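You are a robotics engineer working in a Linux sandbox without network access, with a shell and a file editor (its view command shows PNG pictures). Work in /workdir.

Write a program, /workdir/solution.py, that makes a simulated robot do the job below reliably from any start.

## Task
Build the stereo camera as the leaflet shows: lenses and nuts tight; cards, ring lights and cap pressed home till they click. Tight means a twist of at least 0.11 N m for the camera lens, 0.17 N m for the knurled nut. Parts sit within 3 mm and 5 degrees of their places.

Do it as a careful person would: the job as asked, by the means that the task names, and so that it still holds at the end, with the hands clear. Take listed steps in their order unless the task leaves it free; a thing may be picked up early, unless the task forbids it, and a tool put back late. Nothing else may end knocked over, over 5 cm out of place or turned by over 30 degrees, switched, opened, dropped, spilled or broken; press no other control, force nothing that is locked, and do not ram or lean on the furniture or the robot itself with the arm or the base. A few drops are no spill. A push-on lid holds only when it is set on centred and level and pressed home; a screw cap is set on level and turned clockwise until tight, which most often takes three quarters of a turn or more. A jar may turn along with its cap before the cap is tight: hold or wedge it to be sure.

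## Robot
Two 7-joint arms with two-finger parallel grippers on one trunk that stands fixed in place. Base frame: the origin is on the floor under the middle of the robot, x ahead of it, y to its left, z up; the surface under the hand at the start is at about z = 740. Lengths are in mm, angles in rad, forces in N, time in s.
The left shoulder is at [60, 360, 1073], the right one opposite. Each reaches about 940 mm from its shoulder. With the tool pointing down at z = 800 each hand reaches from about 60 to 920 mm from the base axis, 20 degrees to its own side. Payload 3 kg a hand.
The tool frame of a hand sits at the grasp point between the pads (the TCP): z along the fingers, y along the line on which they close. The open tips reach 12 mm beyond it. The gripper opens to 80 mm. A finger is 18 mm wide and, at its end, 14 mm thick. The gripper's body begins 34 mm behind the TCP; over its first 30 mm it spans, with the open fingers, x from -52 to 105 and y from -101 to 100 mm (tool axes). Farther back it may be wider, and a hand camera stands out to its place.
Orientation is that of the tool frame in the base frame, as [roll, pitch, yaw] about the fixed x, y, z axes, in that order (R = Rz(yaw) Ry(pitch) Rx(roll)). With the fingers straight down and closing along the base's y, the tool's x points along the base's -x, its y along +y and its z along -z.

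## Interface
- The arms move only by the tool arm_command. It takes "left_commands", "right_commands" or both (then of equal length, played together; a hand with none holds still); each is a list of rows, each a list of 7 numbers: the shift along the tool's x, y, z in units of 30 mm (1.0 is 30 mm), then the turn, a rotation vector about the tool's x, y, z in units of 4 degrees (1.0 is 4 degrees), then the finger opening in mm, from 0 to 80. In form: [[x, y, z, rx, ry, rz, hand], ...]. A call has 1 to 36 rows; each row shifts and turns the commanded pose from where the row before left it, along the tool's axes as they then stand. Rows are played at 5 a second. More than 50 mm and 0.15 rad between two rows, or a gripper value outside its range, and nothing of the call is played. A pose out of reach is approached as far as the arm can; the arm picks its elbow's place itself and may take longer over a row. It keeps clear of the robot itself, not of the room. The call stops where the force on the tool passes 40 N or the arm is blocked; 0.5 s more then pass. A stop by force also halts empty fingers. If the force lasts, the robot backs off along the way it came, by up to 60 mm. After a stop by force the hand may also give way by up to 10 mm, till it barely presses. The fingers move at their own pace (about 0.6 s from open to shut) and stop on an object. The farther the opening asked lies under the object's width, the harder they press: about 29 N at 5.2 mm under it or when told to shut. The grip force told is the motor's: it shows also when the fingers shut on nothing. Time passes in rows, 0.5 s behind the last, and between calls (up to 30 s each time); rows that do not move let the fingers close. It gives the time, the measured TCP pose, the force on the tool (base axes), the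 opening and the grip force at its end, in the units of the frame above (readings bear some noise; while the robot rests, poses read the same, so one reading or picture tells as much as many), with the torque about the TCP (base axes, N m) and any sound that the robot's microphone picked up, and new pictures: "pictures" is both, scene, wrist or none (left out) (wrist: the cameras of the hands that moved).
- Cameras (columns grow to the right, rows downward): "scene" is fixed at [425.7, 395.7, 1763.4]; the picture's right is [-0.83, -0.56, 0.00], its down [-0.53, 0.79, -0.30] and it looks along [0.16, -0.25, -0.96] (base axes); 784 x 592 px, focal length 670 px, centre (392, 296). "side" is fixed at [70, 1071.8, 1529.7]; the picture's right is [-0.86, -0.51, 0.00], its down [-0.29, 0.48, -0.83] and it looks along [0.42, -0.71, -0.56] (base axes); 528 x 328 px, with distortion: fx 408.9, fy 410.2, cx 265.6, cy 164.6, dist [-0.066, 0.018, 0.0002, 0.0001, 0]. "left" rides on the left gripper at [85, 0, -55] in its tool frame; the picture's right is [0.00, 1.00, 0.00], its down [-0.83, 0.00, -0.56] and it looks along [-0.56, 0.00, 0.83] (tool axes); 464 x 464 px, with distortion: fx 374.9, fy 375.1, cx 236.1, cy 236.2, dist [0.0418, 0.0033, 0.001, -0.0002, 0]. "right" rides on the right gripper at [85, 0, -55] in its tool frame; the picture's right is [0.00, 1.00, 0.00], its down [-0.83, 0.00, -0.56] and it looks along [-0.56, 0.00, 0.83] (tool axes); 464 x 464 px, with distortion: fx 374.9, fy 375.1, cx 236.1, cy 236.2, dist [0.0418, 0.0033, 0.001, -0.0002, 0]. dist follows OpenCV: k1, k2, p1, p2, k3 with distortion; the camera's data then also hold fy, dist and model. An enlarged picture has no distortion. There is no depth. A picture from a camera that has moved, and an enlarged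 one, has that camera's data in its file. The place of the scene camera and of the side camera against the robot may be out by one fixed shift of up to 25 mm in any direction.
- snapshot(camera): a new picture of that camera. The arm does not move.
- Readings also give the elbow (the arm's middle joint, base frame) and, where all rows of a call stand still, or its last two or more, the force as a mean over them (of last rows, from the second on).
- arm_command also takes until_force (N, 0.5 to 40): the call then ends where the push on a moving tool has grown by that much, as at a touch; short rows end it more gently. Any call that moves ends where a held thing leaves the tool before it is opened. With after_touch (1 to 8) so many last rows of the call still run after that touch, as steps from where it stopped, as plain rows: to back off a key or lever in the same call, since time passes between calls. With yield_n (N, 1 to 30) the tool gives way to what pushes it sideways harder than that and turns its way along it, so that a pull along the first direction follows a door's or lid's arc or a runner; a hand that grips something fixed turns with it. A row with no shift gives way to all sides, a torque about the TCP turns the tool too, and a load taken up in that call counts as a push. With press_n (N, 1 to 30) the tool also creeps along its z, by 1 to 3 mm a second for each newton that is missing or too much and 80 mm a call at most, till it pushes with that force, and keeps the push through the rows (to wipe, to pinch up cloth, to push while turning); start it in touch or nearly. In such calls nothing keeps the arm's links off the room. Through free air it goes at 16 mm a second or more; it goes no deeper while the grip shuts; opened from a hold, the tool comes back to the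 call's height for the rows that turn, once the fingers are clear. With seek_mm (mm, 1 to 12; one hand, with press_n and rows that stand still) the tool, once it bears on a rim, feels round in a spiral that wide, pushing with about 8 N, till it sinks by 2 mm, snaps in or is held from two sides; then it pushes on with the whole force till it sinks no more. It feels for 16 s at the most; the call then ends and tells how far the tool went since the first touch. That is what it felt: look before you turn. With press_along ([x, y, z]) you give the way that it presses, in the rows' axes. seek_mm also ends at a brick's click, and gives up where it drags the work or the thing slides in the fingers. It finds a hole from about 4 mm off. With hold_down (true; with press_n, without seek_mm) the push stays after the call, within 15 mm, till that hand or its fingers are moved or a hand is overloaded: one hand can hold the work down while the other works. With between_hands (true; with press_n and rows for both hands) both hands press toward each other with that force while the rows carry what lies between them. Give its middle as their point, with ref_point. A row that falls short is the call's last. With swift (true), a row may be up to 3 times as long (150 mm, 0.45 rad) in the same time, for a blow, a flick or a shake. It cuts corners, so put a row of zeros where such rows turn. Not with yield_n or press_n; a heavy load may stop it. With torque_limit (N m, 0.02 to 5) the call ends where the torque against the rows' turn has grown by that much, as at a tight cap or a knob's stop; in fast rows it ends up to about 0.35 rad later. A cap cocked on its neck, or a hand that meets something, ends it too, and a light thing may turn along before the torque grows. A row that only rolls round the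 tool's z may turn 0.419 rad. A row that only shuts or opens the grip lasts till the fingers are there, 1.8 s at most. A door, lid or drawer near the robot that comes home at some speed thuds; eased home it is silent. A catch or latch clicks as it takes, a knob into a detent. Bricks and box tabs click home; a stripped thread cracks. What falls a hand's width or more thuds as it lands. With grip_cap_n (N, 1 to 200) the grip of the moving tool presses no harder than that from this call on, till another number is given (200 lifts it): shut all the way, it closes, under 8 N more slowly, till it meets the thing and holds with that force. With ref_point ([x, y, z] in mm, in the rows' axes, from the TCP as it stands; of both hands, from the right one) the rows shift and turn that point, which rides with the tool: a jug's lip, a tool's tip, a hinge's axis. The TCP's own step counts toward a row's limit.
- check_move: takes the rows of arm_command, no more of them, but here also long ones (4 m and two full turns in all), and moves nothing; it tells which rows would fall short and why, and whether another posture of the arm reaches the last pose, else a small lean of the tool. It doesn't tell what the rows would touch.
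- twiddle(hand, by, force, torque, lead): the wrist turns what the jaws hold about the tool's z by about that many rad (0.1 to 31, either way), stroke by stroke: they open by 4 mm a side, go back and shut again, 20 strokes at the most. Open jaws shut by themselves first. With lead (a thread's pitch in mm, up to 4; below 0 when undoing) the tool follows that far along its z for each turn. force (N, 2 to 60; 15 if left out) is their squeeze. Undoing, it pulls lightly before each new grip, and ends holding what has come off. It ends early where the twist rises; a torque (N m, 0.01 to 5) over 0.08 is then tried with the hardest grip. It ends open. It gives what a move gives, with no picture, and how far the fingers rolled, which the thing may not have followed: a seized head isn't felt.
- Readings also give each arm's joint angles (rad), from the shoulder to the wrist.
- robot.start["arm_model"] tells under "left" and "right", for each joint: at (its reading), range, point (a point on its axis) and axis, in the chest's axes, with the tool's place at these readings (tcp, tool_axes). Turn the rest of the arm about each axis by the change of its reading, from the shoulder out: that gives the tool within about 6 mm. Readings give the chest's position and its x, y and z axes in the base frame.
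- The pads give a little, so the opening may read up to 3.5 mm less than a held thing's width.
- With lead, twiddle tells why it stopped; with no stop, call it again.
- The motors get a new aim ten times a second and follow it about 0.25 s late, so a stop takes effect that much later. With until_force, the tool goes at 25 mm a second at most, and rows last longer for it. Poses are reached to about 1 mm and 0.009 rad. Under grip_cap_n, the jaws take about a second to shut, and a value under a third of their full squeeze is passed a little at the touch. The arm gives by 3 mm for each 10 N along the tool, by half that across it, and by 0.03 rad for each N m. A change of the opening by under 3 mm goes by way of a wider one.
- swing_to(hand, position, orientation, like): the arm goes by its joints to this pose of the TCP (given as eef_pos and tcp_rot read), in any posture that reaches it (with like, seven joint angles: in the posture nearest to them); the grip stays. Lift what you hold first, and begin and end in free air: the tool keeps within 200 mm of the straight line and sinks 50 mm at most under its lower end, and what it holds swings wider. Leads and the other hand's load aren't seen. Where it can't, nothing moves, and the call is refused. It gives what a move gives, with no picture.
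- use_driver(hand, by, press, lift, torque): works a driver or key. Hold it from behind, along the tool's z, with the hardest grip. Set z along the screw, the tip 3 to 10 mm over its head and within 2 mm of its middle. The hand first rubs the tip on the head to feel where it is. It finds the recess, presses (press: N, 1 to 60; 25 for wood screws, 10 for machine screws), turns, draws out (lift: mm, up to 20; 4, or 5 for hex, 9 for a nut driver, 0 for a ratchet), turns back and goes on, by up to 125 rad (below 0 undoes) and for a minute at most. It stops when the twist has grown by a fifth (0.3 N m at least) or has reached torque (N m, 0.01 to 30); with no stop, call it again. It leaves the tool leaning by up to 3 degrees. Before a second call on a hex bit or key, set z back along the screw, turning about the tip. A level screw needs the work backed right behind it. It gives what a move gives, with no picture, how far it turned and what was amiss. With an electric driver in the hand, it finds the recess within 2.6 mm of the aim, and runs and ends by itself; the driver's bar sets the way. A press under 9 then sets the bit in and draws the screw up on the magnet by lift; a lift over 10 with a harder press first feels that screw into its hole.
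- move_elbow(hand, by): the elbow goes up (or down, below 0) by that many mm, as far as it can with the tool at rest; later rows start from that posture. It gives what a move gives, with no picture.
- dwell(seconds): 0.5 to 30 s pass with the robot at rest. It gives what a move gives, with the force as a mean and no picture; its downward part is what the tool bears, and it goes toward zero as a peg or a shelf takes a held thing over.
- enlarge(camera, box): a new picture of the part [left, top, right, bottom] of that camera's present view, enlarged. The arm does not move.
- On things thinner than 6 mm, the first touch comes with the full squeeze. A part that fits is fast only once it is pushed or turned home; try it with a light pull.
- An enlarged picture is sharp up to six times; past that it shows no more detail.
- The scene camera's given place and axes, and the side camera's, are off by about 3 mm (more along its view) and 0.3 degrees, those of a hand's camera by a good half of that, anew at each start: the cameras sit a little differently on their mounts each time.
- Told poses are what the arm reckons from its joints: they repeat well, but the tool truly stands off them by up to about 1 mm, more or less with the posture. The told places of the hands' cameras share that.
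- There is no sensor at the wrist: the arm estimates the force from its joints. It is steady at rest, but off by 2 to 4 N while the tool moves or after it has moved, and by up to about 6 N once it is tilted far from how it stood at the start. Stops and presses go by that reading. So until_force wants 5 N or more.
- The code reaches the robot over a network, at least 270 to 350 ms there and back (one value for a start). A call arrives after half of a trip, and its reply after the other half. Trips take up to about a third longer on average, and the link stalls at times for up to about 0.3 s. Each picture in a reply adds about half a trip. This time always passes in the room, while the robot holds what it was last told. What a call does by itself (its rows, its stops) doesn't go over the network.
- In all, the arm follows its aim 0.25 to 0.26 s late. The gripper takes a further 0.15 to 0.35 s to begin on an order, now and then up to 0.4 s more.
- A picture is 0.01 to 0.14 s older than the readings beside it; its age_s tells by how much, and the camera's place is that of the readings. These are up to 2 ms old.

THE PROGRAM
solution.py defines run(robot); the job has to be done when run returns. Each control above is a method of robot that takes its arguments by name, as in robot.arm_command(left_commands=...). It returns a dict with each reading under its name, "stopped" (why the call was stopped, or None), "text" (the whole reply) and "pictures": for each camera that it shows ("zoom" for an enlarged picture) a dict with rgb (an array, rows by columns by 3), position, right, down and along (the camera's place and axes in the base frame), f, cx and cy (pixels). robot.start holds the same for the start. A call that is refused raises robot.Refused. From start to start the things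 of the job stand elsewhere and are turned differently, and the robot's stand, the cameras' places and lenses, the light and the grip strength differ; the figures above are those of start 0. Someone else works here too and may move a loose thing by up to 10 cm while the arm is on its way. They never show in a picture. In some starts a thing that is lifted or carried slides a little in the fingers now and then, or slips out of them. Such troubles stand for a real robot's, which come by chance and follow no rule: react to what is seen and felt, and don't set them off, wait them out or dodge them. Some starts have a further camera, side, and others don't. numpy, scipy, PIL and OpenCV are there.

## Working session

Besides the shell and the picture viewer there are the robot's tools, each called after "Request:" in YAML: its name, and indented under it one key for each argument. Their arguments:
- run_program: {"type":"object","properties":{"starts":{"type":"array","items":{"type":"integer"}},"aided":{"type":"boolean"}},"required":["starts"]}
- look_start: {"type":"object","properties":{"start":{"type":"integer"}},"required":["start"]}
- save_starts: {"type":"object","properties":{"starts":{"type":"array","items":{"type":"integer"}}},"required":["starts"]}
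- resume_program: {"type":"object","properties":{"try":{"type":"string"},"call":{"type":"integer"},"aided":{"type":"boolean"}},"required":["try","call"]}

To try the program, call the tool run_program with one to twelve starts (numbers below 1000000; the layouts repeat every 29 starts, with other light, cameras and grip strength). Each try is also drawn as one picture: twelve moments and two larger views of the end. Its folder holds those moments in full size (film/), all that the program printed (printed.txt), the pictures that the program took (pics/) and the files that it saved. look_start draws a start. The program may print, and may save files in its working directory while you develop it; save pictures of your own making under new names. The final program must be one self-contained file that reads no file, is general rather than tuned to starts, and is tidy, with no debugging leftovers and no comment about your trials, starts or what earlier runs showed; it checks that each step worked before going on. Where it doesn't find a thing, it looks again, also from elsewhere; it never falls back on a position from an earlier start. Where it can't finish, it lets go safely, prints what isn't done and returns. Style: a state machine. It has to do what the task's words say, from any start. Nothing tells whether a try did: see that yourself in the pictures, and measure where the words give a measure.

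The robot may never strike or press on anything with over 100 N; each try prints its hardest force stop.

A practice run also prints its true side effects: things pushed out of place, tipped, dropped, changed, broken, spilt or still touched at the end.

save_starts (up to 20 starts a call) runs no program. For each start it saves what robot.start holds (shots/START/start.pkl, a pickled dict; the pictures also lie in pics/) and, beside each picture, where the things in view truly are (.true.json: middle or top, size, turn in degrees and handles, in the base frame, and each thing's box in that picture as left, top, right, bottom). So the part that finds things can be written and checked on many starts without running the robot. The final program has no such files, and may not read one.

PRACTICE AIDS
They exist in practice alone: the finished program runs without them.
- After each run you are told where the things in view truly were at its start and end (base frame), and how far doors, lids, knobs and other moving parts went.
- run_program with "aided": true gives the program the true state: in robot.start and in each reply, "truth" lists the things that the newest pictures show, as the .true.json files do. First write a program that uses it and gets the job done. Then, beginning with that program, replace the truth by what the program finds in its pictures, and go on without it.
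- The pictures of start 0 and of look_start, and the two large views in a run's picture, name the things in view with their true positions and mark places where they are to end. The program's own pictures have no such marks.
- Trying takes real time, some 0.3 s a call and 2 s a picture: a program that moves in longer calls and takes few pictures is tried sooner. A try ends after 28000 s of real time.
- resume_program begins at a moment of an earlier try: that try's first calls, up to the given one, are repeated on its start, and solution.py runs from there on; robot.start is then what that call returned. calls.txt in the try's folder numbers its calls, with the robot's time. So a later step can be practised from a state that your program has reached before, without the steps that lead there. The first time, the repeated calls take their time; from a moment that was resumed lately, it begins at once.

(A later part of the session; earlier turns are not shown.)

```bash
cd /workdir && cat src/c_tumbled.py src/d_arm.py
```

```text
# ---------------------------------------------------------------------------------------------
# Telling how a part lies
# ---------------------------------------------------------------------------------------------

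def spread_directions(count):
    z, a = np.linspace(-1, 1, count + 2)[1:-1], np.arange(count) * np.pi * (3 - np.sqrt(5))
    return np.c_[np.sqrt(1 - z * z) * np.cos(a), np.sqrt(1 - z * z) * np.sin(a), z]


DIRECTIONS = spread_directions(240)
ANY_ATTITUDES = Rotation.random(2500, random_state=0).as_matrix()
RESTS = np.array([turn(Z, yaw) @ face for face in Rotation.create_group('O').as_matrix()
                  for yaw in np.arange(0, 90, 1.2)])


def tipping(start, end):
    """The shortest turn that takes one direction to another."""
    axis = np.cross(start, end)
    angle = np.arctan2(np.linalg.norm(axis), start @ end)
    return turn(unit(axis) if axis.any() else unit(np.cross(start, [1, 2, 3])), np.degrees(angle))


@lru_cache(None)
def aspects(kind):
    """A part as seen from each direction: points about its middle, their colours and their area."""
    model = standing(kind, 0, 0, z=1e4)
    size, seen = np.linalg.norm(model.bounds.half), []
    pixels = np.array(list(product(np.linspace(-1, 1, 50), repeat=2))) * size
    for direction in DIRECTIONS:
        right, down, along = tipping(Z, -direction).T
        view = View(dict(rgb=np.zeros((3, 3, 3)), position=model.middle - 6 * size * along,
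                         right=right, down=down, along=along, f=6 * size, cx=0, cy=0))
        colour, depth = view.render(pixels, [model])
        hits = np.flatnonzero(colour)
        some = hits[np.linspace(0, len(hits) - 1, 160).astype(int)]
        seen.append((view.eye + view.rays(pixels[some]) * depth[some, None] - model.middle,
                     colour[some], len(hits) * (size / 24.5) ** 2 / len(some)))
    return tuple(np.array(part) for part in zip(*seen))


class Evidence:
    """What a view shows, set against what the known things would make it show."""
    STRIDE = 2

    def __init__(self, view, scene, tabletop):
        self.view = view
        tones = balanced(view.tones)[::self.STRIDE, ::self.STRIDE]
        rows, columns = np.indices(tones.shape[:2])
        pixels = np.c_[columns.ravel(), rows.ravel()] * self.STRIDE
        colour, depth = view.render(pixels, scene)
        cells = np.rint((view.on_level(pixels, TABLE)[:, :2] - GRID[0, 0]) / CELL).astype(int)
        on_top = np.pad(tabletop, 1)[tuple((cells + 1).clip(0, np.array(tabletop.shape) + 1).T)]
        known = np.where(colour == 0, on_top, ~is_any(colour, 'hand')).reshape(rows.shape)
        unlike = np.array([self.unlike(tones, tone) for tone in TONES])
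        self.gains = (unlike[colour.reshape(rows.shape), rows, columns] - unlike) * known
        self.depth = depth.reshape(rows.shape)

    @staticmethod
    def unlike(tones, tone):
        """From 0 to 1, how unlikely each pixel is to show this colour in some light or shade."""
        chroma, hue = np.diff(tones, axis=2) - CAST, np.diff(tone)
        depth = np.clip(chroma @ hue / (hue @ hue + 1e-9), 0.6, 1.0)
        light = np.maximum(np.abs(tones.mean(2) - tone.mean() + 0.05) - 0.55, 0)
        misfit = np.linalg.norm(chroma - depth[..., None] * hue, axis=2) + 0.4 * light
        leeway = 0.15 if (tone == TONES[0]).all() else 0.25 + 0.15 * np.linalg.norm(hue)
        return np.clip(misfit / leeway, 0, 1)

    def lookup(self, points):
        """Where points fall in the picture, and whether nothing known hides them."""
        pixels, depth = self.view.project(points)
        last = np.array(self.depth.shape[::-1]) - 1
        cells = np.rint(pixels / self.STRIDE).astype(int).clip(0, last)
        rows, columns = cells[..., 1], cells[..., 0]
        return rows, columns, self.view.inside(pixels) & (depth < self.depth[rows, columns] + 3)

    def gain(self, points, colours):
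        """For each point, how much better its colour explains the picture than what is known."""
        rows, columns, shows = self.lookup(points)
        return shows * self.gains[colours, rows, columns]

    def trace(self, points, kind):
        """For each point, how much it shows of any of a part's colours, above all the main ones."""
        colours, counts = np.unique(aspects(kind)[1], return_counts=True)
        gains = self.gains[colours] * np.sqrt(counts / counts.max())[:, None, None]
        rows, columns, shows = self.lookup(points)
        return shows * gains.max(0)[rows, columns]

    def support(self, kind, middles, axes):
        """The area of the picture, in square mm, that each of many poses of a part explains."""
        points, colours, areas = aspects(kind)
        which = (np.einsum('ni,nij->nj', self.view.eye - middles, axes) @ DIRECTIONS.T).argmax(1)
        points = middles[:, None] + points[which] @ axes.transpose(0, 2, 1)
        return self.gain(points, colours[which]).sum(1) * areas[which]


def resting(thing, up, floor=TABLE):
    """The thing laid down where it is, with the direction `up` made vertical."""
    thing = thing.placed(thing.position, thing.axes)
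    thing.shift(np.r_[0, 0, 0, Rotation.from_matrix(tipping(up, Z)).as_rotvec()], thing.middle)
    thing.position[2] += floor - thing.corners()[:, 2].min()
    return thing


def top_face(thing):
    """The direction in the room that would point up if the thing settled as it lies."""
    along = thing.axes[:, 2]
    sides = [unit(Z - along * along[2])] if thing.is_round else [*thing.axes.T[:2], *-thing.axes.T[:2]]
    return max([along, -along] + sides * (abs(along[2]) < 0.9), key=lambda face: face[2])


def likeliest_place(kind, views, scene, tabletop, mirages):
    """Where the colours of a part show that nothing known accounts for, and how clearly."""
    ground, half = Ground(scene), np.sort(standing(kind, 0, 0).bounds.half)
    floors, total, seen = ground.heights[ground.cells(GRID)], 0, 0
    points = np.dstack([GRID, floors + half[0]])
    for view in views:
        evidence = Evidence(view, scene, tabletop)
        total, seen = total + evidence.trace(points, kind), seen + evidence.lookup(points)[2]
    merit = cv2.GaussianBlur(np.maximum(total, 0) / np.maximum(seen, 1.5), (0, 0), half[1] / CELL / 2)
    merit *= credit(GRID, kind, mirages) * (floors < TABLE + 110)
    cell = np.unravel_index(merit.argmax(), merit.shape)
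    return merit[cell], standing(kind, *GRID[cell], z=floors[cell])


def credit(places, kind, mirages):
    """How far a sighting at each place is to be believed, after those that proved false."""
    count = sum(np.linalg.norm(places[..., :2] - mirage.middle[:2], axis=-1) < 35
                for mirage in mirages if mirage.kind == kind)
    return 0.4 ** count


def centre_of(guess, evidence, ground):
    """The place near a guess, on the table or on some thing, that most shows a part's colours."""
    half, ticks = np.sort(guess.bounds.half), np.arange(-48, 49, 4)
    offsets = np.array(list(product(ticks, ticks, np.arange(half[0], min(half[2], 45) + 12, 5))))
    middles = offsets + [*guess.middle[:2], TABLE]
    raised = middles + np.outer(ground.heights[ground.cells(middles)] - TABLE, Z)
    middles = np.vstack([middles, raised[raised[:, 2] > middles[:, 2]]])
    ball = DIRECTIONS[::4] * half[1] * np.resize([1.0, 0.4, 0.8, 0.6], (60, 1))
    merit = sum(e.trace(middles[:, None] + ball, guess.kind).mean(1) for e in evidence)
    return middles[(merit - np.linalg.norm((middles - guess.middle)[:, :2], axis=1) / 150).argmax()]


def settle(thing, views, scene):
    """Fits a thing in all six ways, then lays it flat if that suits the views as well."""
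    swing = 120 / np.linalg.norm(thing.bounds.half)
    ways = ([slide(axis, 2) for axis in np.eye(3)]
            + [swivel(axis, swing) for axis in thing.axes.T[:2 if thing.is_round else 3]])
    for _ in range(2):
        score, count = fit(views, [thing], scene, ways, False)
    lowest = thing.corners()[:, 2].min()
    is_raised = lowest > TABLE + 3
    flat = resting(thing, top_face(thing), lowest if is_raised else TABLE)
    if np.abs(flat.corners() - thing.corners()).max() < 6:
        ways = on_table(flat, 2, swing) + [slide(Z, 2)] * int(is_raised)
        flat_score, flat_count = fit(views, [flat], scene, ways, False)
        if flat_score > score - 0.05:
            return flat, flat_score + 0.05, flat_count
    return thing, score, count


def identify(guess, views, scene, tabletop):
    """How a part lies near a guessed place, in whatever attitude. Also gives how sure that is."""
    kind, random = guess.kind, np.random.default_rng(0)
    evidence = [Evidence(view, scene, tabletop) for view in views]
    size = np.linalg.norm(guess.bounds.half)
    corners = guess.to_own(guess.corners()) - guess.bounds.centre

    def support(middles, axes):
        sunk = np.maximum(TABLE - 1 - middles[:, 2] - (axes[:, 2] @ corners.T).min(1), 0)
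        return sum(e.support(kind, middles, axes) for e in evidence) - 8 * size * sunk

    def improve(middle, axes, millimetres, degrees):
        for scale in 0.8 ** np.arange(11):
            steps = random.normal(size=(70, 6)) * scale * np.repeat([millimetres, degrees], 3)
            turns = Rotation.from_rotvec(steps[:, 3:], degrees=True)
            best = np.argsort(support(middle + steps[:, :3], turns.as_matrix() @ axes))[-7:]
            middle, axes = middle + steps[best, :3].mean(0), turns[best].mean().as_matrix() @ axes
        return support(middle[None], axes[None])[0], middle, axes

    attitudes = np.concatenate([RESTS, ANY_ATTITUDES])
    middles = centre_of(guess, evidence, Ground(scene)) + random.normal(0, 2.5, (len(attitudes), 3))
    middles[:len(RESTS):2, 2] = TABLE - (RESTS[::2, 2] @ corners.T).min(1)
    merit, tries = support(middles, attitudes), []
    for _ in range(10):
        best = merit.argmax()
        tries.append(improve(middles[best], attitudes[best], size / 6, 400 / size ** 0.9))
        change = attitudes[best].T @ attitudes
        twist = wrap(np.degrees(np.arctan2(change[:, 1, 0], change[:, 0, 0])), SYMMETRY.get(kind, 1))
        merit[(change[:, 2, 2] > 0.8) & (np.abs(twist) < 30)] = -np.inf
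    tries.sort(key=lambda item: -item[0])
    most, middle, axes = tries[0]
    found = []
    for _, middle, axes in tries[:3] + [improve(middle, axes @ turn(Y, 180), size / 12, 4)]:
        if kind == 'filter' and axes[2, 2] < 0:     # it is the same either way up
            axes = axes @ turn(Y, 180)
        thing, score, count = settle(guess.placed(middle - axes @ guess.bounds.centre, axes), views, scene)
        area = support(thing.middle[None], thing.axes[None])[0]
        found.append(((score - 0.3) * count * np.clip(area / max(most, 1), 0, 1), score, area, thing))
    _, score, area, thing = max(found, key=lambda item: item[0])
    return score * np.clip(area / (20 * len(views) * aspects(kind)[2].min()), 0, 1), thing


# ---------------------------------------------------------------------------------------------
# The arms
# ---------------------------------------------------------------------------------------------
# A pose is [x, y, z, yaw, tilt, roll]. At zero angles the fingers point down and close along y,
# with the camera on the robot's side. A tilt above zero raises the camera.

# Paces, in mm and degrees a row.
SWIFT, STEADY, LADEN, GUARDED, CREEP = (70, 16), (45, 8), (34, 8), (5, 4), (2, 2)
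UPPER_ARM, FOREARM, FULL_STRETCH = 326.5, 392.5, 719.0
MISHAPS = ('left the tool', 'passed its limit', 'blocked')


class Setback(Exception):
    """A step did not go as planned."""


def tool_axes(poses):
    angles = np.asarray(poses)[..., [3, 5, 4]] + [0, 0, 180]
    return Rotation.from_euler('ZXY', angles, degrees=True).as_matrix()


def pose_from(position, axes, near_yaw):
    yaw, roll, tilt = Rotation.from_matrix(axes).as_euler('ZXY', degrees=True)
    return np.r_[position, near_yaw + wrap(yaw - near_yaw), wrap(tilt - 180), roll]


def at_height(pose, z):
    return np.r_[pose[:2], z, pose[3:]]


def in_tool(thing, pose):
    axes = tool_axes(pose)
    return thing.placed((thing.position - pose[:3]) @ axes, axes.T @ thing.axes)


def in_room(load, pose):
    axes = tool_axes(pose)
    return load.placed(pose[:3] + axes @ load.position, axes @ load.axes)


def turned_about(pose, centre, degrees):
    """The pose after a turn about the vertical through `centre`."""
    place = centre[:2] + turn(Z, degrees)[:2, :2] @ (pose[:2] - centre[:2])
    return np.r_[place, pose[2], pose[3] + degrees, pose[4:]]


class Arm:
    """One arm: collects rows, plays them, and keeps track of its pose and of what it holds."""

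    def __init__(self, robot, side):
        self.robot, self.side, self.reply = robot, side, robot.start
        self.sign = 1 if side == 'left' else -1
        self.shoulder = np.array(robot.start['chest position']) + [60, 360 * self.sign, 0]
        self.twist_range = (-164 - 45 * self.sign, 164 - 45 * self.sign)
        self.rows, self.opening, self.clicked = [], 80.0, False
        self.mount, self.load = None, None
        self.take_bearings()

    def take_bearings(self):
        """Reads the pose afresh, counting the turns of the wrist from its last joint."""
        twist = self.sign * np.degrees(self.reading('joint angles')[6])
        self.pose = np.array([0, 0, 0, self.bearing(self.reading('eef_pos')) + twist, 0, 0])
        self.pose = self.measured

    def reading(self, name):
        return np.array(self.reply[f'{self.side}_{name}'], float)

    def grips(self, width):
        return abs(self.reading('grip_width') - width) < 2.5 and self.reading('grip_force') > 3

    @property
    def measured(self):
        axes = Rotation.from_euler('xyz', self.reading('tcp_rot')).as_matrix()
        return pose_from(self.reading('eef_pos'), axes, self.pose[3])

    @property
    def held(self):
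        return in_room(self.load, self.measured)

    def pose_for(self, target, near):
        """The pose, close to `near`, that has the load upright at a target."""
        axes = tool_axes(near)
        axes = Rotation.from_rotvec(np.cross(axes @ self.load.axes[:, 2], Z)).as_matrix() @ axes
        if target.kind in SYMMETRY:
            yaw = self.load.placed(target.position, axes @ self.load.axes).yaw
            axes = turn(Z, wrap(target.yaw - yaw, min(SYMMETRY[target.kind], 180))) @ axes
        return pose_from(target.position - axes @ self.load.position, axes, near[3])

    def bearing(self, points):
        off = points[..., :2] - self.shoulder[:2]
        return np.degrees(np.arctan2(off[..., 1], off[..., 0]))

    def posture(self, poses):
        """For each pose: how far the arm is stretched, how far its wrist is twisted, where that is."""
        axes = tool_axes(poses)
        flange = poses[:, :3] - 207 * axes[:, :, 2] - self.shoulder

        def outward(forearm):
            return unit(forearm - axes[:, :, 2] * (forearm * axes[:, :, 2]).sum(1, keepdims=True))

        wrist = flange - 88 * outward(flange)
        stretch, along = np.linalg.norm(wrist, axis=1), unit(wrist)
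        bend = ((stretch ** 2 + FOREARM ** 2 - UPPER_ARM ** 2) / (2 * stretch * FOREARM)).clip(-1, 1)
        away = outward(along * bend[:, None]
                       - unit(Z - along * along[:, 2:]) * np.sqrt(1 - bend ** 2)[:, None])
        own, rough = np.einsum('ni,nij->nj', away, axes), poses[:, 3] - self.bearing(poses)
        twist = rough + wrap(np.degrees(np.arctan2(-own[:, 1], -own[:, 0])) - rough)
        return stretch, twist, self.shoulder + flange - 88 * away

    def drawn_in(self, poses):
        """The poses, those out of reach moved toward the shoulder."""
        poses = np.array(poses, float)
        for _ in range(4):
            excess = np.maximum(self.posture(poses)[0] - (FULL_STRETCH - 4), 0)
            poses[:, :2] -= unit(poses[:, :2] - self.shoulder[:2]) * excess[:, None]
        return poses

    def to(self, goal, pace=STEADY):
        """Adds the rows that lead to a pose."""
        change = goal - self.pose
        count = max(np.linalg.norm(change[:3]) / pace[0], np.linalg.norm(change[3:]) / pace[1], 1)
        for pose in np.linspace(self.pose, goal, int(np.ceil(count - 1e-6)) + 1)[1:]:
            axes = tool_axes(self.pose)
            rotation = Rotation.from_matrix(axes.T @ tool_axes(pose)).as_rotvec(degrees=True)
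            self.rows.append([*((pose - self.pose)[:3] @ axes / 30).tolist(),
                              *(rotation / 4).tolist(), self.opening])
            self.pose = pose
        return self

    def to_height(self, z, pace=STEADY):
        return self.to(at_height(self.pose, z), pace)

    def to_over(self, goal, height):
        """Moves level till it is over a pose, then down to `height` above it."""
        self.to(at_height(goal, self.pose[2]))
        self.to_height(min(self.pose[2], goal[2] + height), (25, 2)).play()

    def wait(self, count=1):
        self.rows += [[0.0] * 6 + [self.opening]] * count
        return self

    def grip(self, opening):
        self.opening = float(np.clip(opening, 0, 80))
        return self.wait()

    def play(self, **options):
        """Plays the rows collected. Only a move that feels its way may stop early."""
        rows, self.rows = self.rows, []
        if 'press_n' in options:
            options['press_along'] = (-Z @ tool_axes(self.measured)).tolist()
        for first in range(0, len(rows), 36):
            self.reply = self.robot.arm_command(
                **{f'{self.side}_commands': rows[first:first + 36]}, **options)
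            self.clicked |= any(line.startswith('heard') and ('snap' in line or 'click' in line)
                                for line in self.reply['text'].splitlines())
            if self.reply['stopped']:
                break
        feels = bool(options.keys() & {'until_force', 'press_n', 'torque_limit'})
        stopped, measured = self.reply['stopped'], self.measured
        if stopped or 'seek_mm' in options:
            self.pose = measured
        elif 'press_n' in options:
            self.pose[2] = measured[2] - 0.3 * options['press_n']
        elif not feels and (self.load or self.reading('grip_force') < 3):
            slack = np.array([0.8, 0.8, 0.8, 0.5, 0.5, 0.5])
            self.pose = measured + np.clip(self.pose - measured, -slack, slack)
        if self.load and self.reading('grip_width') < 4:
            raise Setback(f'the {self.load.kind} has left the fingers')
        if stopped and (not feels or any(word in stopped for word in MISHAPS)):
            raise Setback(f'the {self.side} arm was {stopped.split(";")[0]}')
        return bool(stopped)

    def twiddle(self, **options):
        """Turns what stands between the fingers. Tells whether it reached the torque asked for."""
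        self.reply = self.robot.twiddle(hand=self.side, **options)
        self.opening = float(self.reading('grip_width'))
        self.take_bearings()
        return 'torque asked' in (self.reply['stopped'] or '')

    @property
    def is_wound(self):
        """Whether the joints that turn about the arm's length have drifted far from their middle."""
        return np.abs(self.reading('joint angles')[[0, 2, 4]]).max() > 1.5

    def unwind(self, pose):
        """Swings to a pose in free air, in the posture that the arm began with."""
        self.reply = self.robot.swing_to(
            hand=self.side, position=pose[:3].tolist(),
            orientation=Rotation.from_matrix(tool_axes(pose)).as_euler('xyz').tolist(),
            like=list(self.robot.start[f'{self.side}_joint angles']))
        self.take_bearings()

    def reaches(self, poses):
        """Asks the robot whether the arm could go through these poses from where it stands."""
        start = self.pose
        for pose in poses:
            self.to(pose, (200, 30))
        rows, self.rows, self.pose = self.rows[:36], [], start
        reply = self.robot.check_move(**{f'{self.side}_commands': rows})
        return 'would fall short' not in reply['text']

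    def look(self):
        """A new picture of the hand's camera."""
        width = self.robot.start['pictures'][self.side]['rgb'].shape[1]
        picture = self.robot.enlarge(camera=self.side, box=[0, 0, width, width])['pictures']['zoom']
        pose = self.measured
        hand = Thing('hand', pose[:3], tool_axes(pose), fingers(float(self.reading('grip_width')), 1))
        return View(picture, hand, np.zeros(6) if self.mount is None else self.mount)
```

```bash
cd /workdir && cat src/e_plan.py
```

```text
# ---------------------------------------------------------------------------------------------
# Planning
# ---------------------------------------------------------------------------------------------

@dataclass(frozen=True)
class Grip:
    """A way to hold a part."""
    width: float                # between the pads
    tips: float                 # height of the fingertips above its foot
    period: float = 15          # the hand may be turned by any multiple of this
    across: float = 0           # yaw of the hand against the part
    tilts: tuple = (0, 10, -10, 18, -18, 26, -26, 33, -33)

    def pose(self, thing, yaw, tilt):
        drop = 12 * np.cos(np.radians(tilt)) + 9 * abs(np.sin(np.radians(tilt)))
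        return np.array([*thing.position[:2], thing.position[2] + self.tips + drop, yaw, tilt, 0])


@dataclass(frozen=True)
class Seating:
    """How a kind of part goes into the camera."""
    height: float               # of its foot above the table once it is home
    depth: float                # how far above that it may first bear on a rim
    entered: float = 2.5        # within this of home, it has passed that rim
    host: str = 'base'          # what it sits in
    clicks: bool = False


@dataclass(frozen=True)
class Thread:
    """How a part is screwed on."""
    travel: float
    pitch: float
    torque: float               # N m to tighten it with
    stroke: float               # degrees that the hand turns from where it sets the part on
    tilt: float


# The first grip seats a part. A second one, by a round top, only moves it about the table.
GRIPS = {
    'base': [Grip(74.8, 4, 180, tilts=(0, 10, -10, 18))],
    'green card': [Grip(9.7, 27, 180, across=90)],
    'blue card': [Grip(9.7, 27, 180, across=90)],
    'projector': [Grip(33.8, 25, 180), Grip(17.8, 47.5)],
    'cube': [Grip(29.7, 13, 90), Grip(28.0, 32)],
    'lens': [Grip(29.2, 20.5)],
    'hood': [Grip(53.8, 53, 180, tilts=(0, 10, 18)), Grip(20.0, 78.8)],
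    'nut': [Grip(24.2, 2.5, 10)],
    'filter': [Grip(33.1, 6.5)],
    'ring light': [Grip(53.4, 3.5)],
    'cap': [Grip(29.0, 3)],
}
SEATINGS = {
    'green card': Seating(12, 10, 7.8, clicks=True),
    'blue card': Seating(12, 10, 7.8, clicks=True),
    'projector': Seating(12, 10),
    'cube': Seating(12, 10),
    'lens': Seating(45, 3, 1.5, 'cube'),
    'hood': Seating(12, 13),
    'nut': Seating(17, 2, 1.2),
    'filter': Seating(90, 6, 2.5, 'hood'),
    'ring light': Seating(90, 6, 4, 'hood', clicks=True),
    'cap': Seating(90, 6, 4, 'hood', clicks=True),
}
THREADS = {'lens': Thread(2.2, 0.75, 0.17, 80, 0), 'nut': Thread(6.0, 1.0, 0.19, 76, -26)}

WIDE, LOOSE = 13.0, 8.0         # how much wider than a part the fingers open to take it and to let go

# The leaflet's steps: each part, and its place along the base.
STEPS = [('green card', -37.5), ('blue card', 37.5), ('projector', 0), ('cube', -75), ('cube', 75),
         ('lens', -75), ('lens', 75), ('hood', 0), ('nut', -141), ('nut', 141), ('filter', -75),
         ('filter', 75), ('ring light', -75), ('ring light', 75), ('cap', 0)]


def skin(solids, step):
    """Points spread over the faces of some blocks."""
    points = []
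    for solid in solids:
        grid = np.array(list(product(*(np.linspace(-1, 1, int(2 * h / step) + 2) for h in solid.half))))
        points.append(solid.centre + grid[np.abs(grid).max(1) == 1] * solid.half)
    return np.vstack(points)


BODY_POINTS = skin(HAND_BODY, 20.0)
WRIST_POINTS = 62 * spread_directions(50)


@lru_cache(None)
def finger_points(opening):
    return skin(fingers(min(opening, 80)), 9.0)


class Ground:
    """A map of how high things stand on the table."""
    PITCH, CORNER, SHAPE = 2.0, np.array([200.0, -800.0]), (550, 900)

    def __init__(self, things):
        self.heights = np.full(self.SHAPE, TABLE, np.float32)
        hulls = [thing.to_room(solid.corners()) for thing in things for solid in thing.solids]
        for hull in sorted(hulls, key=lambda points: points[:, 2].max()):
            cells = np.rint((hull[:, :2] - self.CORNER) / self.PITCH).astype(np.int32)
            cv2.fillConvexPoly(self.heights, cv2.convexHull(cells[:, ::-1].copy()), hull[:, 2].max())
        self.widened = {}

    def cells(self, points):
        index = np.rint((points[..., :2] - self.CORNER) / self.PITCH).astype(int)
        return index[..., 0].clip(0, self.SHAPE[0] - 1), index[..., 1].clip(0, self.SHAPE[1] - 1)

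    def above(self, points, pad):
        """How far points are above all that is within `pad` of them."""
        if pad not in self.widened:
            size = 2 * round(pad / self.PITCH) + 1
            disc = cv2.getStructuringElement(cv2.MORPH_ELLIPSE, (size, size))
            self.widened[pad] = cv2.dilate(self.heights, disc)
        return points[..., 2] - self.widened[pad][self.cells(points)]

    def headroom(self, poses, points, pad):
        """For each pose, how far the lowest of these points of the tool is above the things."""
        points = poses[:, None, :3] + points @ tool_axes(poses).transpose(0, 2, 1)
        return self.above(points, pad).min(1)

    def shortfall(self, poses, opening):
        """How much higher each pose has to be for the hand to just clear everything."""
        return np.maximum(1.5 - self.headroom(poses, finger_points(opening), 2),
                          4.5 - self.headroom(poses, BODY_POINTS, 6))

    def elbow_room(self, tabletop):
        """For each cell, how far it is from any thing and from the table's edge."""
        outline = cv2.convexHull(np.column_stack(self.cells(GRID[tabletop])[::-1]).astype(np.int32))
        free = cv2.fillConvexPoly(np.zeros(self.SHAPE, np.uint8), outline, 1)
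        free[self.heights > TABLE + 1] = 0
        return cv2.distanceTransform(free, cv2.DIST_L2, 5) * self.PITCH


BARE_TABLE = Ground([])


def nominal_seat(base, step):
    kind, along = step
    return Thing(kind, base.to_room([along, 0, SEATINGS[kind].height]), base.axes)


def has_entered(part, seat):
    """Whether a part is in its seat, though perhaps not yet home."""
    play = THREADS[seat.kind].travel if seat.kind in THREADS else 0
    off = part.position - seat.position
    return (part.kind == seat.kind and part.lean < 5 and np.linalg.norm(off[:2]) < 3
            and -3 < off[2] < SEATINGS[seat.kind].entered + play
            and abs(wrap(part.yaw - seat.yaw, SYMMETRY.get(seat.kind, 1))) < 6)


@dataclass(eq=False)
class Move:
    """One arm takes a part to a target: a seat in the camera, or a free place on the table."""
    arm: Arm
    width: float
    part: Thing
    pick: np.ndarray
    target: Thing
    place: np.ndarray
    cost: float
    is_step: bool = False
    is_tumble: bool = False     # the part is put down as planned and left to settle
    is_resumed: bool = False    # the part is in its seat already


def cheapest(moves):
    return min(filter(None, moves), key=lambda move: move.cost, default=None)


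# A part that lies on its side or upside down is taken with the hand tilted one way and put down
# with it tilted the other way. That turns it by a quarter, less a little that it falls by itself.

PICK_TILTS = (-38, -34, -30, -22, -12, 0, 12, 24, 36, 46, 51, 56, 62)
FALLS = (0, 4.5, 9)
RIMS = {'green card': 0, 'blue card': 0, 'projector': 5, 'cube': 11, 'lens': 7, 'nut': 5,
        'filter': 14, 'ring light': 24, 'cap': 12}      # how far from its axis both ends are solid


@dataclass
class Pinch:
    """Two opposite sides of a part that the pads can close on, as the part lies."""
    width: float
    closing: np.ndarray
    face: np.ndarray            # the direction of a face that lies between these sides
    touch: np.ndarray           # points, midway between the sides, where they can be touched
    centre: np.ndarray


@dataclass
class Turning:
    """A way to take a part as it lies, and the tilt at which to put it down with `up` on top."""
    arm: Arm
    width: float
    pick: np.ndarray
    tilt: float
    up: np.ndarray              # in the part's axes
    is_exact: bool
    cost: float


def quarters(up):
    """How many quarter turns a part with this side up is from standing."""
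    return round(1 - up[2])


def pinches(part):
    along, body = part.axes[:, 2], part.body
    level = unit(np.cross(along, Z)) if 1 < part.lean < 179 else part.axes[:, 0]
    steps = np.linspace(-1, 1, 17)[:, None]
    centre = part.to_room(body.centre)
    spine = centre + steps * body.half[2] * along
    if body.is_round:
        for angle in range(0, 180, 15):
            yield Pinch(2 * body.half[0], turn(along, angle) @ level, along, spine, centre)
    else:
        for k in (0, 1):
            touch = spine + steps[:, None] * body.half[1 - k] * part.axes[:, 1 - k]
            yield Pinch(2 * body.half[k], part.axes[:, k], along, touch.reshape(-1, 3), centre)
    if part.kind in RIMS:
        up = top_face(part)
        rim = part.middle + RIMS[part.kind] * up
        yield Pinch(2 * part.bounds.half[2], along, up, rim + 2.5 * steps * up, rim)
    if part.kind == 'hood':
        collar = part.to_room([0, 0, 81]) + 3 * steps * along
        yield Pinch(20.0, part.axes[:, 0], along, collar, part.to_room([0, 0, 93.3]))


def pad_overlap(poses, touch):
    """For each pose, over what length the pads lie on the points where a part can be touched."""
    own = np.einsum('npi,nij->npj', touch - poses[:, None, :3], tool_axes(poses))
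    on_pad = (np.abs(own[..., 0]) < 8.7) & (own[..., 2] > -7) & (own[..., 2] < 11.7)
    own = np.ma.array(own, mask=np.repeat(~on_pad[..., None], 3, axis=2))
    return np.linalg.norm((own.max(1) - own.min(1)).filled(0), axis=1)


class Planner:
    """Finds the next move toward getting a part into its seat."""

    def __init__(self, arms, loose, others, tabletop, failed):
        self.arms, self.loose, self.others = arms, loose, others
        self.tabletop, self.failed = tabletop, failed
        self.inland = BARE_TABLE.elbow_room(tabletop)
        self.holds = lru_cache(16)(self._holds)

    def next_move(self, base, seat, is_empty):
        things = self.loose + self.others
        for part in self.loose:
            if has_entered(part, seat):
                return self.resumption(part, seat) or self.righting(part, things, seat)
        for part in self.loose:
            is_on_base = base.distance(part.outline() * [1, 1, 0] + TABLE * Z).min() < 0
            if part.lean > 4 or is_on_base and part.kind != seat.kind and part.position[2] > TABLE + 6:
                move = self.righting(part, things, seat) or self.clearing(
                    [part], lambda rest: self.righting(part, rest, seat))
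                if move:
                    return move
        if is_empty and not np.isfinite(self.base_cost(base)):
            return self.base_move(base)
        parts = [part for part in self.loose if part.kind == seat.kind]
        return (self.fetch(seat, things)
                or self.clearing([seat] + parts, lambda rest: self.fetch(seat, rest))
                or cheapest(self.righting(part, things, seat) for part in parts
                            if not self.can_pick(part, Ground(without(things, part)))))

    def strain(self, arm, poses, opening, ground, purpose):
        """How awkward each pose is; infinite where it is out of reach or would touch something."""
        stretch, twist, wrist = arm.posture(poses)
        stretch = np.maximum(stretch, arm.posture(poses + 90 * np.eye(6)[2])[0])
        twist = np.abs(twist - np.mean(arm.twist_range))
        costs = (0.003 * poses[:, 4] ** 2 + twist / 300
                 + 0.05 * np.maximum(stretch - 675, 0) + 0.1 * np.maximum(twist - 135, 0))
        for failed_arm, pose in self.failed:
            costs += 6 * (failed_arm is arm) * (np.abs(poses - pose).max(1) < 25)
        costs[(stretch > FULL_STRETCH - (12 if purpose == 'seat' else 6)) | (twist > 152)] = np.inf
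        costs[ground.above(wrist[:, None] + WRIST_POINTS, 18).min(1) < 5] = np.inf
        open_ = np.isfinite(costs)
        if open_.any():
            tips, poses = finger_points(opening), poses[open_]
            clear = ((ground.headroom(poses, tips, 2) > -0.5)
                     & (ground.headroom(poses, BODY_POINTS, 6) > 4))
            costs[open_] += (np.where(clear, 0, np.inf) + 2 * (ground.headroom(poses, tips, 8) < -0.5)
                             + 2 * (ground.headroom(poses, BODY_POINTS, 18) < 8))
        return costs

    # ----- Parts that stand -----

    def _holds(self, arm, grip, thing, ground, purpose):
        """The best poses to 'pick', 'put' or 'seat' a thing, with their costs.

        There is one for each way the thing can lie in the hand: tilt and yaw against the thing.
        """
        thread = THREADS.get(thing.kind) if purpose == 'seat' else None
        stroke = thread.stroke if thread else 0
        yaws = thing.yaw + grip.across + stroke / 2 + np.arange(-720, 720, grip.period)
        yaws = yaws[np.abs(yaws - arm.bearing(thing.position) - np.mean(arm.twist_range)) < 185]
        poses = np.array([grip.pose(thing, yaw, tilt) for yaw in yaws
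                          for tilt in ([thread.tilt] if thread else grip.tilts)])
        opening = grip.width + (WIDE if purpose == 'pick' else LOOSE)
        costs = np.max([self.strain(arm, poses - back * np.eye(6)[3], opening, ground, purpose)
                        for back in np.linspace(0, stroke, 1 + int(stroke / 15))], axis=0)
        best, symmetry = {}, min(SYMMETRY.get(thing.kind, 1), 180)
        for cost, pose in zip(costs, poses):
            lie = (pose[4], round(pose[3] - thing.yaw) % symmetry)
            if cost < best.get(lie, (np.inf,))[0]:
                best[lie] = (cost, pose)
        return best

    def can_pick(self, part, ground):
        return any(self.holds(arm, GRIPS[part.kind][0], part, ground, 'pick') for arm in self.arms)

    def seatings(self, seat, ground):
        return [(cost, arm, pose) for arm in self.arms
                for cost, pose in self.holds(arm, GRIPS[seat.kind][0], seat, ground, 'seat').values()]

    def seat_cost(self, seat, ground):
        return min((cost for cost, _, _ in self.seatings(seat, ground)), default=np.inf)

    def resumption(self, part, seat):
        """A move that takes hold of a part in its seat again, to fasten it."""
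        ground = Ground(without(self.loose + self.others, part))
        return cheapest(Move(arm, GRIPS[part.kind][0].width, part,
                             np.r_[pose[:3] + part.position - seat.position, pose[3:]],
                             seat, pose, cost, is_step=True, is_resumed=True)
                        for cost, arm, pose in self.seatings(seat, ground))

    def transfer(self, part, target, ground, is_step):
        """The best way for one arm to take a part to a target, if there is one."""
        moves, grips = [], GRIPS[part.kind]
        for arm, grip in product(self.arms, grips[:1] if is_step else grips):
            picks = self.holds(arm, grip, part, ground, 'pick')
            places = picks and self.holds(arm, grip, target, ground, 'seat' if is_step else 'put')
            for lie in picks.keys() & places.keys():
                (pick_cost, pick), (place_cost, place) = picks[lie], places[lie]
                cost = pick_cost + place_cost + 5 * (grip is not grips[0])
                moves.append(Move(arm, grip.width, part, pick, target, place, cost, is_step))
        return cheapest(moves)

    def free_places(self, thing, ground, toward):
        """Places on the table with room for a thing, the handiest first."""
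        room, places = ground.elbow_room(self.tabletop), []
        spots = GRID[::6, ::6][self.tabletop[::6, ::6]]
        period = min(SYMMETRY.get(thing.kind, 1), 180)
        for yaw in thing.yaw + np.arange(0, period, 30):
            outline = standing(thing.kind, 0, 0, yaw).outline(12.0)[:, :2]
            margin = room[ground.cells(spots[:, None] + outline)].min(1)
            costs = (np.linalg.norm(spots - toward, axis=1) - 4 * np.minimum(margin, 60)
                     + 0.2 * abs(wrap(yaw - thing.yaw, period)))
            places += [(cost, *spot, yaw) for cost, spot in zip(costs[margin > 22], spots[margin > 22])]
        return [standing(thing.kind, *place[1:]) for place in sorted(places)[:250]]

    def relocation(self, thing, rest, toward, follow_up):
        """A move of a thing to a free place, from where `follow_up` gives a finite further cost."""
        ground, moves = Ground(rest), []
        for place in self.free_places(thing, ground, toward):
            move = self.transfer(thing, place, ground, False)
            further = follow_up(place, ground) if move else np.inf
            if np.isfinite(further):
                move.cost += further + 8
                moves.append(move)
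                if len(moves) == 6:
                    break
        return cheapest(moves)

    def fetch(self, seat, things):
        """A move that seats a part of the right kind, or hands it to where it can be fetched."""
        def onward(place, ground):
            move = self.transfer(place, seat, ground, True)
            return move.cost if move else np.inf

        parts = [(part, Ground(without(things, part))) for part in things
                 if part.kind == seat.kind and part.lean <= 4 and part not in self.others]
        move = cheapest(self.transfer(part, seat, ground, True) for part, ground in parts)
        if move and move.cost < 15:
            return move
        middle = np.array([560.0, seat.position[1] / 2])
        return cheapest([move] + [self.relocation(part, without(things, part), middle, onward)
                                  for part, ground in parts if self.seatings(seat, ground)])

    def clearing(self, hemmed, plan):
        """A move that takes a loose thing away from some others, so that `plan` finds a move."""
        things = self.loose + self.others
        spots = np.array([thing.middle for thing in hemmed])
        near = sorted((thing for thing in self.loose if thing not in hemmed and thing.lean <= 4
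                       and 'card' not in thing.kind and thing.distance(spots).min() < 150),
                      key=lambda thing: thing.distance(spots).min() - 2 * thing.bounds.half[2])
        if not near or not plan(without(things, *near)):
            return None
        for blocker in [thing for thing in near if plan(without(things, thing))] + near:
            move = self.relocation(
                blocker, without(things, blocker), blocker.position[:2],
                lambda place, _: 0 if place.distance(spots).min() > 150 else np.inf)
            if move:
                return move
        return None

    def base_cost(self, base):
        """How awkward the most demanding steps are with the base standing so."""
        fixed = [thing for thing in self.others if thing.kind in ('holder', 'leaflet')]
        bare, hooded = Ground(fixed), Ground(fixed + [nominal_seat(base, ('hood', 0))])
        return sum(self.seat_cost(nominal_seat(base, step), hooded if step[0] == 'nut' else bare)
                   for step in STEPS if step[0] in ('lens', 'hood', 'nut'))

    def base_move(self, base):
        """A move of the base to where the arms can do every step."""
        return self.relocation(base, without(self.loose + self.others, base),
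                               np.array([620.0, base.position[1] / 2]),
                               lambda place, _: self.base_cost(place))

    # ----- Parts that have fallen -----

    def turnings(self, part, ground):
        """The ways to take a part and put it down no farther from standing, the best first."""
        found, now = [], quarters(top_face(part) @ part.axes)
        for pinch, side in product(pinches(part), (1, -1)):
            if pinch.width > 76 or abs(pinch.closing[2]) > 0.4:
                continue
            closing = side * pinch.closing
            yaw = np.degrees(np.arctan2(-closing[0], closing[1]))
            pose = np.r_[pinch.centre, yaw, 0, np.degrees(np.arcsin(closing[2]))]
            level, flank = tool_axes(pose), np.cross(closing, pinch.face)
            for up in (pinch.face, -pinch.face, flank, -flank):
                angle = np.degrees(np.arctan2(-up @ level[:, 0], -up @ level[:, 2]))
                if quarters(up @ part.axes) < now and abs(angle) < 105 or abs(angle) <= 45:
                    found += self.tiltings(part, ground, pinch, pose, up @ part.axes, angle)
        return sorted(found, key=lambda turning: turning.cost)

    def tiltings(self, part, ground, pinch, pose, up, angle):
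        """The pairs of tilts with which one pinch can turn a part by `angle`."""
        is_card = 'card' in part.kind and not quarters(up)
        pairs = np.array([(tilt, tilt - angle - np.sign(tilt - angle) * fall, fall)
                          for tilt in PICK_TILTS for fall in FALLS
                          if not fall or abs(angle) > 45 and not is_card])
        first, second, fall = pairs[(pairs[:, 1] > -46) & (pairs[:, 1] < 70)].T
        if not len(first):
            return []
        poses = pose + np.outer(first, np.eye(6)[4])
        axes, corners = tool_axes(poses), part.corners() - pinch.centre
        poses[:, :3] += axes[:, :, 2] * np.minimum((axes[:, :, 2] @ corners.T).min(1) + 30, 0)[:, None]
        landing = np.outer(second, np.eye(6)[4])
        vertical = np.einsum('nij,nj->ni', axes, tool_axes(landing)[:, 2])
        landing[:, 2] = (TABLE + ((poses[:, :3] - pinch.centre) * vertical).sum(1)
                         - (vertical @ corners.T).min(1) - 11 * is_card)
        poses[:, :3] += vertical * BARE_TABLE.shortfall(landing, pinch.width + LOOSE).clip(0)[:, None]
        poses[:, 2] += ground.shortfall(poses, pinch.width + WIDE).clip(0)
        overlap = pad_overlap(poses, pinch.touch)
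        costs = (20 * quarters(up) + 0.5 * fall + 0.003 * second ** 2 + 0.15 * abs(pose[5])
                 + np.where(overlap > 3, 40 / overlap.clip(1, 14), np.inf))
        found = []
        for arm in self.arms:
            middle = arm.bearing(pose) + np.mean(arm.twist_range)
            picks = poses + np.eye(6)[3] * (middle + wrap(pose[3] - middle) - pose[3])
            strains = costs + self.strain(arm, picks, pinch.width + WIDE, ground, 'pick')
            found += [Turning(arm, pinch.width - 0.2, picks[k], second[k], up, not fall[k], strains[k])
                      for k in np.argsort(strains)[:2] if np.isfinite(strains[k])]
        return found

    def landing(self, turning, part, ground, room):
        """The best places on the table at which a turning can end."""
        arm, pick, load = turning.arm, turning.pick, in_tool(part, turning.pick)
        spots = GRID[::8, ::8][self.tabletop[::8, ::8]]
        spots = np.vstack([pick[:2], spots])
        costs = (np.linalg.norm(spots - pick[:2], axis=1) / 60 - room[ground.cells(spots)].clip(0, 90) / 30
                 + np.abs(np.linalg.norm(spots - arm.shoulder[:2], axis=1) - 600).clip(100) / 40)
        costs[0] -= 2
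        costs[self.inland[ground.cells(spots)] < 60] = np.inf
        some = np.argsort(costs)[:16]
        pose = np.array([0, 0, 0, 0, turning.tilt, 0])
        z = TABLE - in_room(load, pose).corners()[:, 2].min()
        poses = np.array([[*spot, z, pick[3] + swing, turning.tilt, 0]
                          for spot in spots[some] for swing in range(-180, 181, 30)])
        costs = (np.repeat(costs[some], 13) + np.abs(poses[:, 3] - pick[3]) / 60 + turning.cost
                 + self.strain(arm, poses, turning.width + LOOSE, ground, 'put'))
        costs[ground.headroom(poses, load.outline(8.0), 12) < -1.5] = np.inf
        moves = []
        for k in np.argsort(costs)[:3]:
            held = in_room(load, poses[k])
            moves += [Move(arm, turning.width, part, pick, resting(held, held.axes @ turning.up),
                           poses[k], costs[k], is_tumble=True)] * bool(np.isfinite(costs[k]))
        return moves

    def slotting(self, turning, part, ground, seat):
        """Moves that turn a card straight into its slot, since it hardly stands by itself."""
        arm, load, poses = turning.arm, in_tool(part, turning.pick), []
        yaw = wrap(seat.yaw - in_room(load, np.array([0, 0, 0, 0, turning.tilt, 0])).yaw)
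        for swing in (-360, -180, 0, 180, 360):
            pose = np.array([0, 0, 0, yaw + swing, turning.tilt, 0])
            poses.append(np.r_[seat.position - in_room(load, pose).position, pose[3:]])
        costs = self.strain(arm, np.array(poses), turning.width + LOOSE, ground, 'seat')
        return [Move(arm, turning.width, part, turning.pick, seat, pose, turning.cost + cost - 12, True)
                for cost, pose in zip(costs, poses) if np.isfinite(cost)]

    def righting(self, part, things, seat):
        """A move that turns a part toward standing, or else takes it to where that can be done."""
        ground, moves = Ground(without(things, part)), []
        room, turnings = ground.elbow_room(self.tabletop), self.turnings(part, ground)
        for left in range(3):
            for turning in [t for t in turnings if quarters(t.up) == left][:8]:
                moves += self.landing(turning, part, ground, room)
                if 'card' in part.kind and part.kind == seat.kind and not left:
                    moves += self.slotting(turning, part, ground, seat)
        for move in sorted(moves, key=lambda move: move.cost)[:40]:
            left = quarters(move.target.axes[2])
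            if move.is_step or (any(quarters(t.up) < left for t in self.turnings(move.target, ground))
                                if left else self.can_pick(move.target, ground)):
                return move
        return None
```

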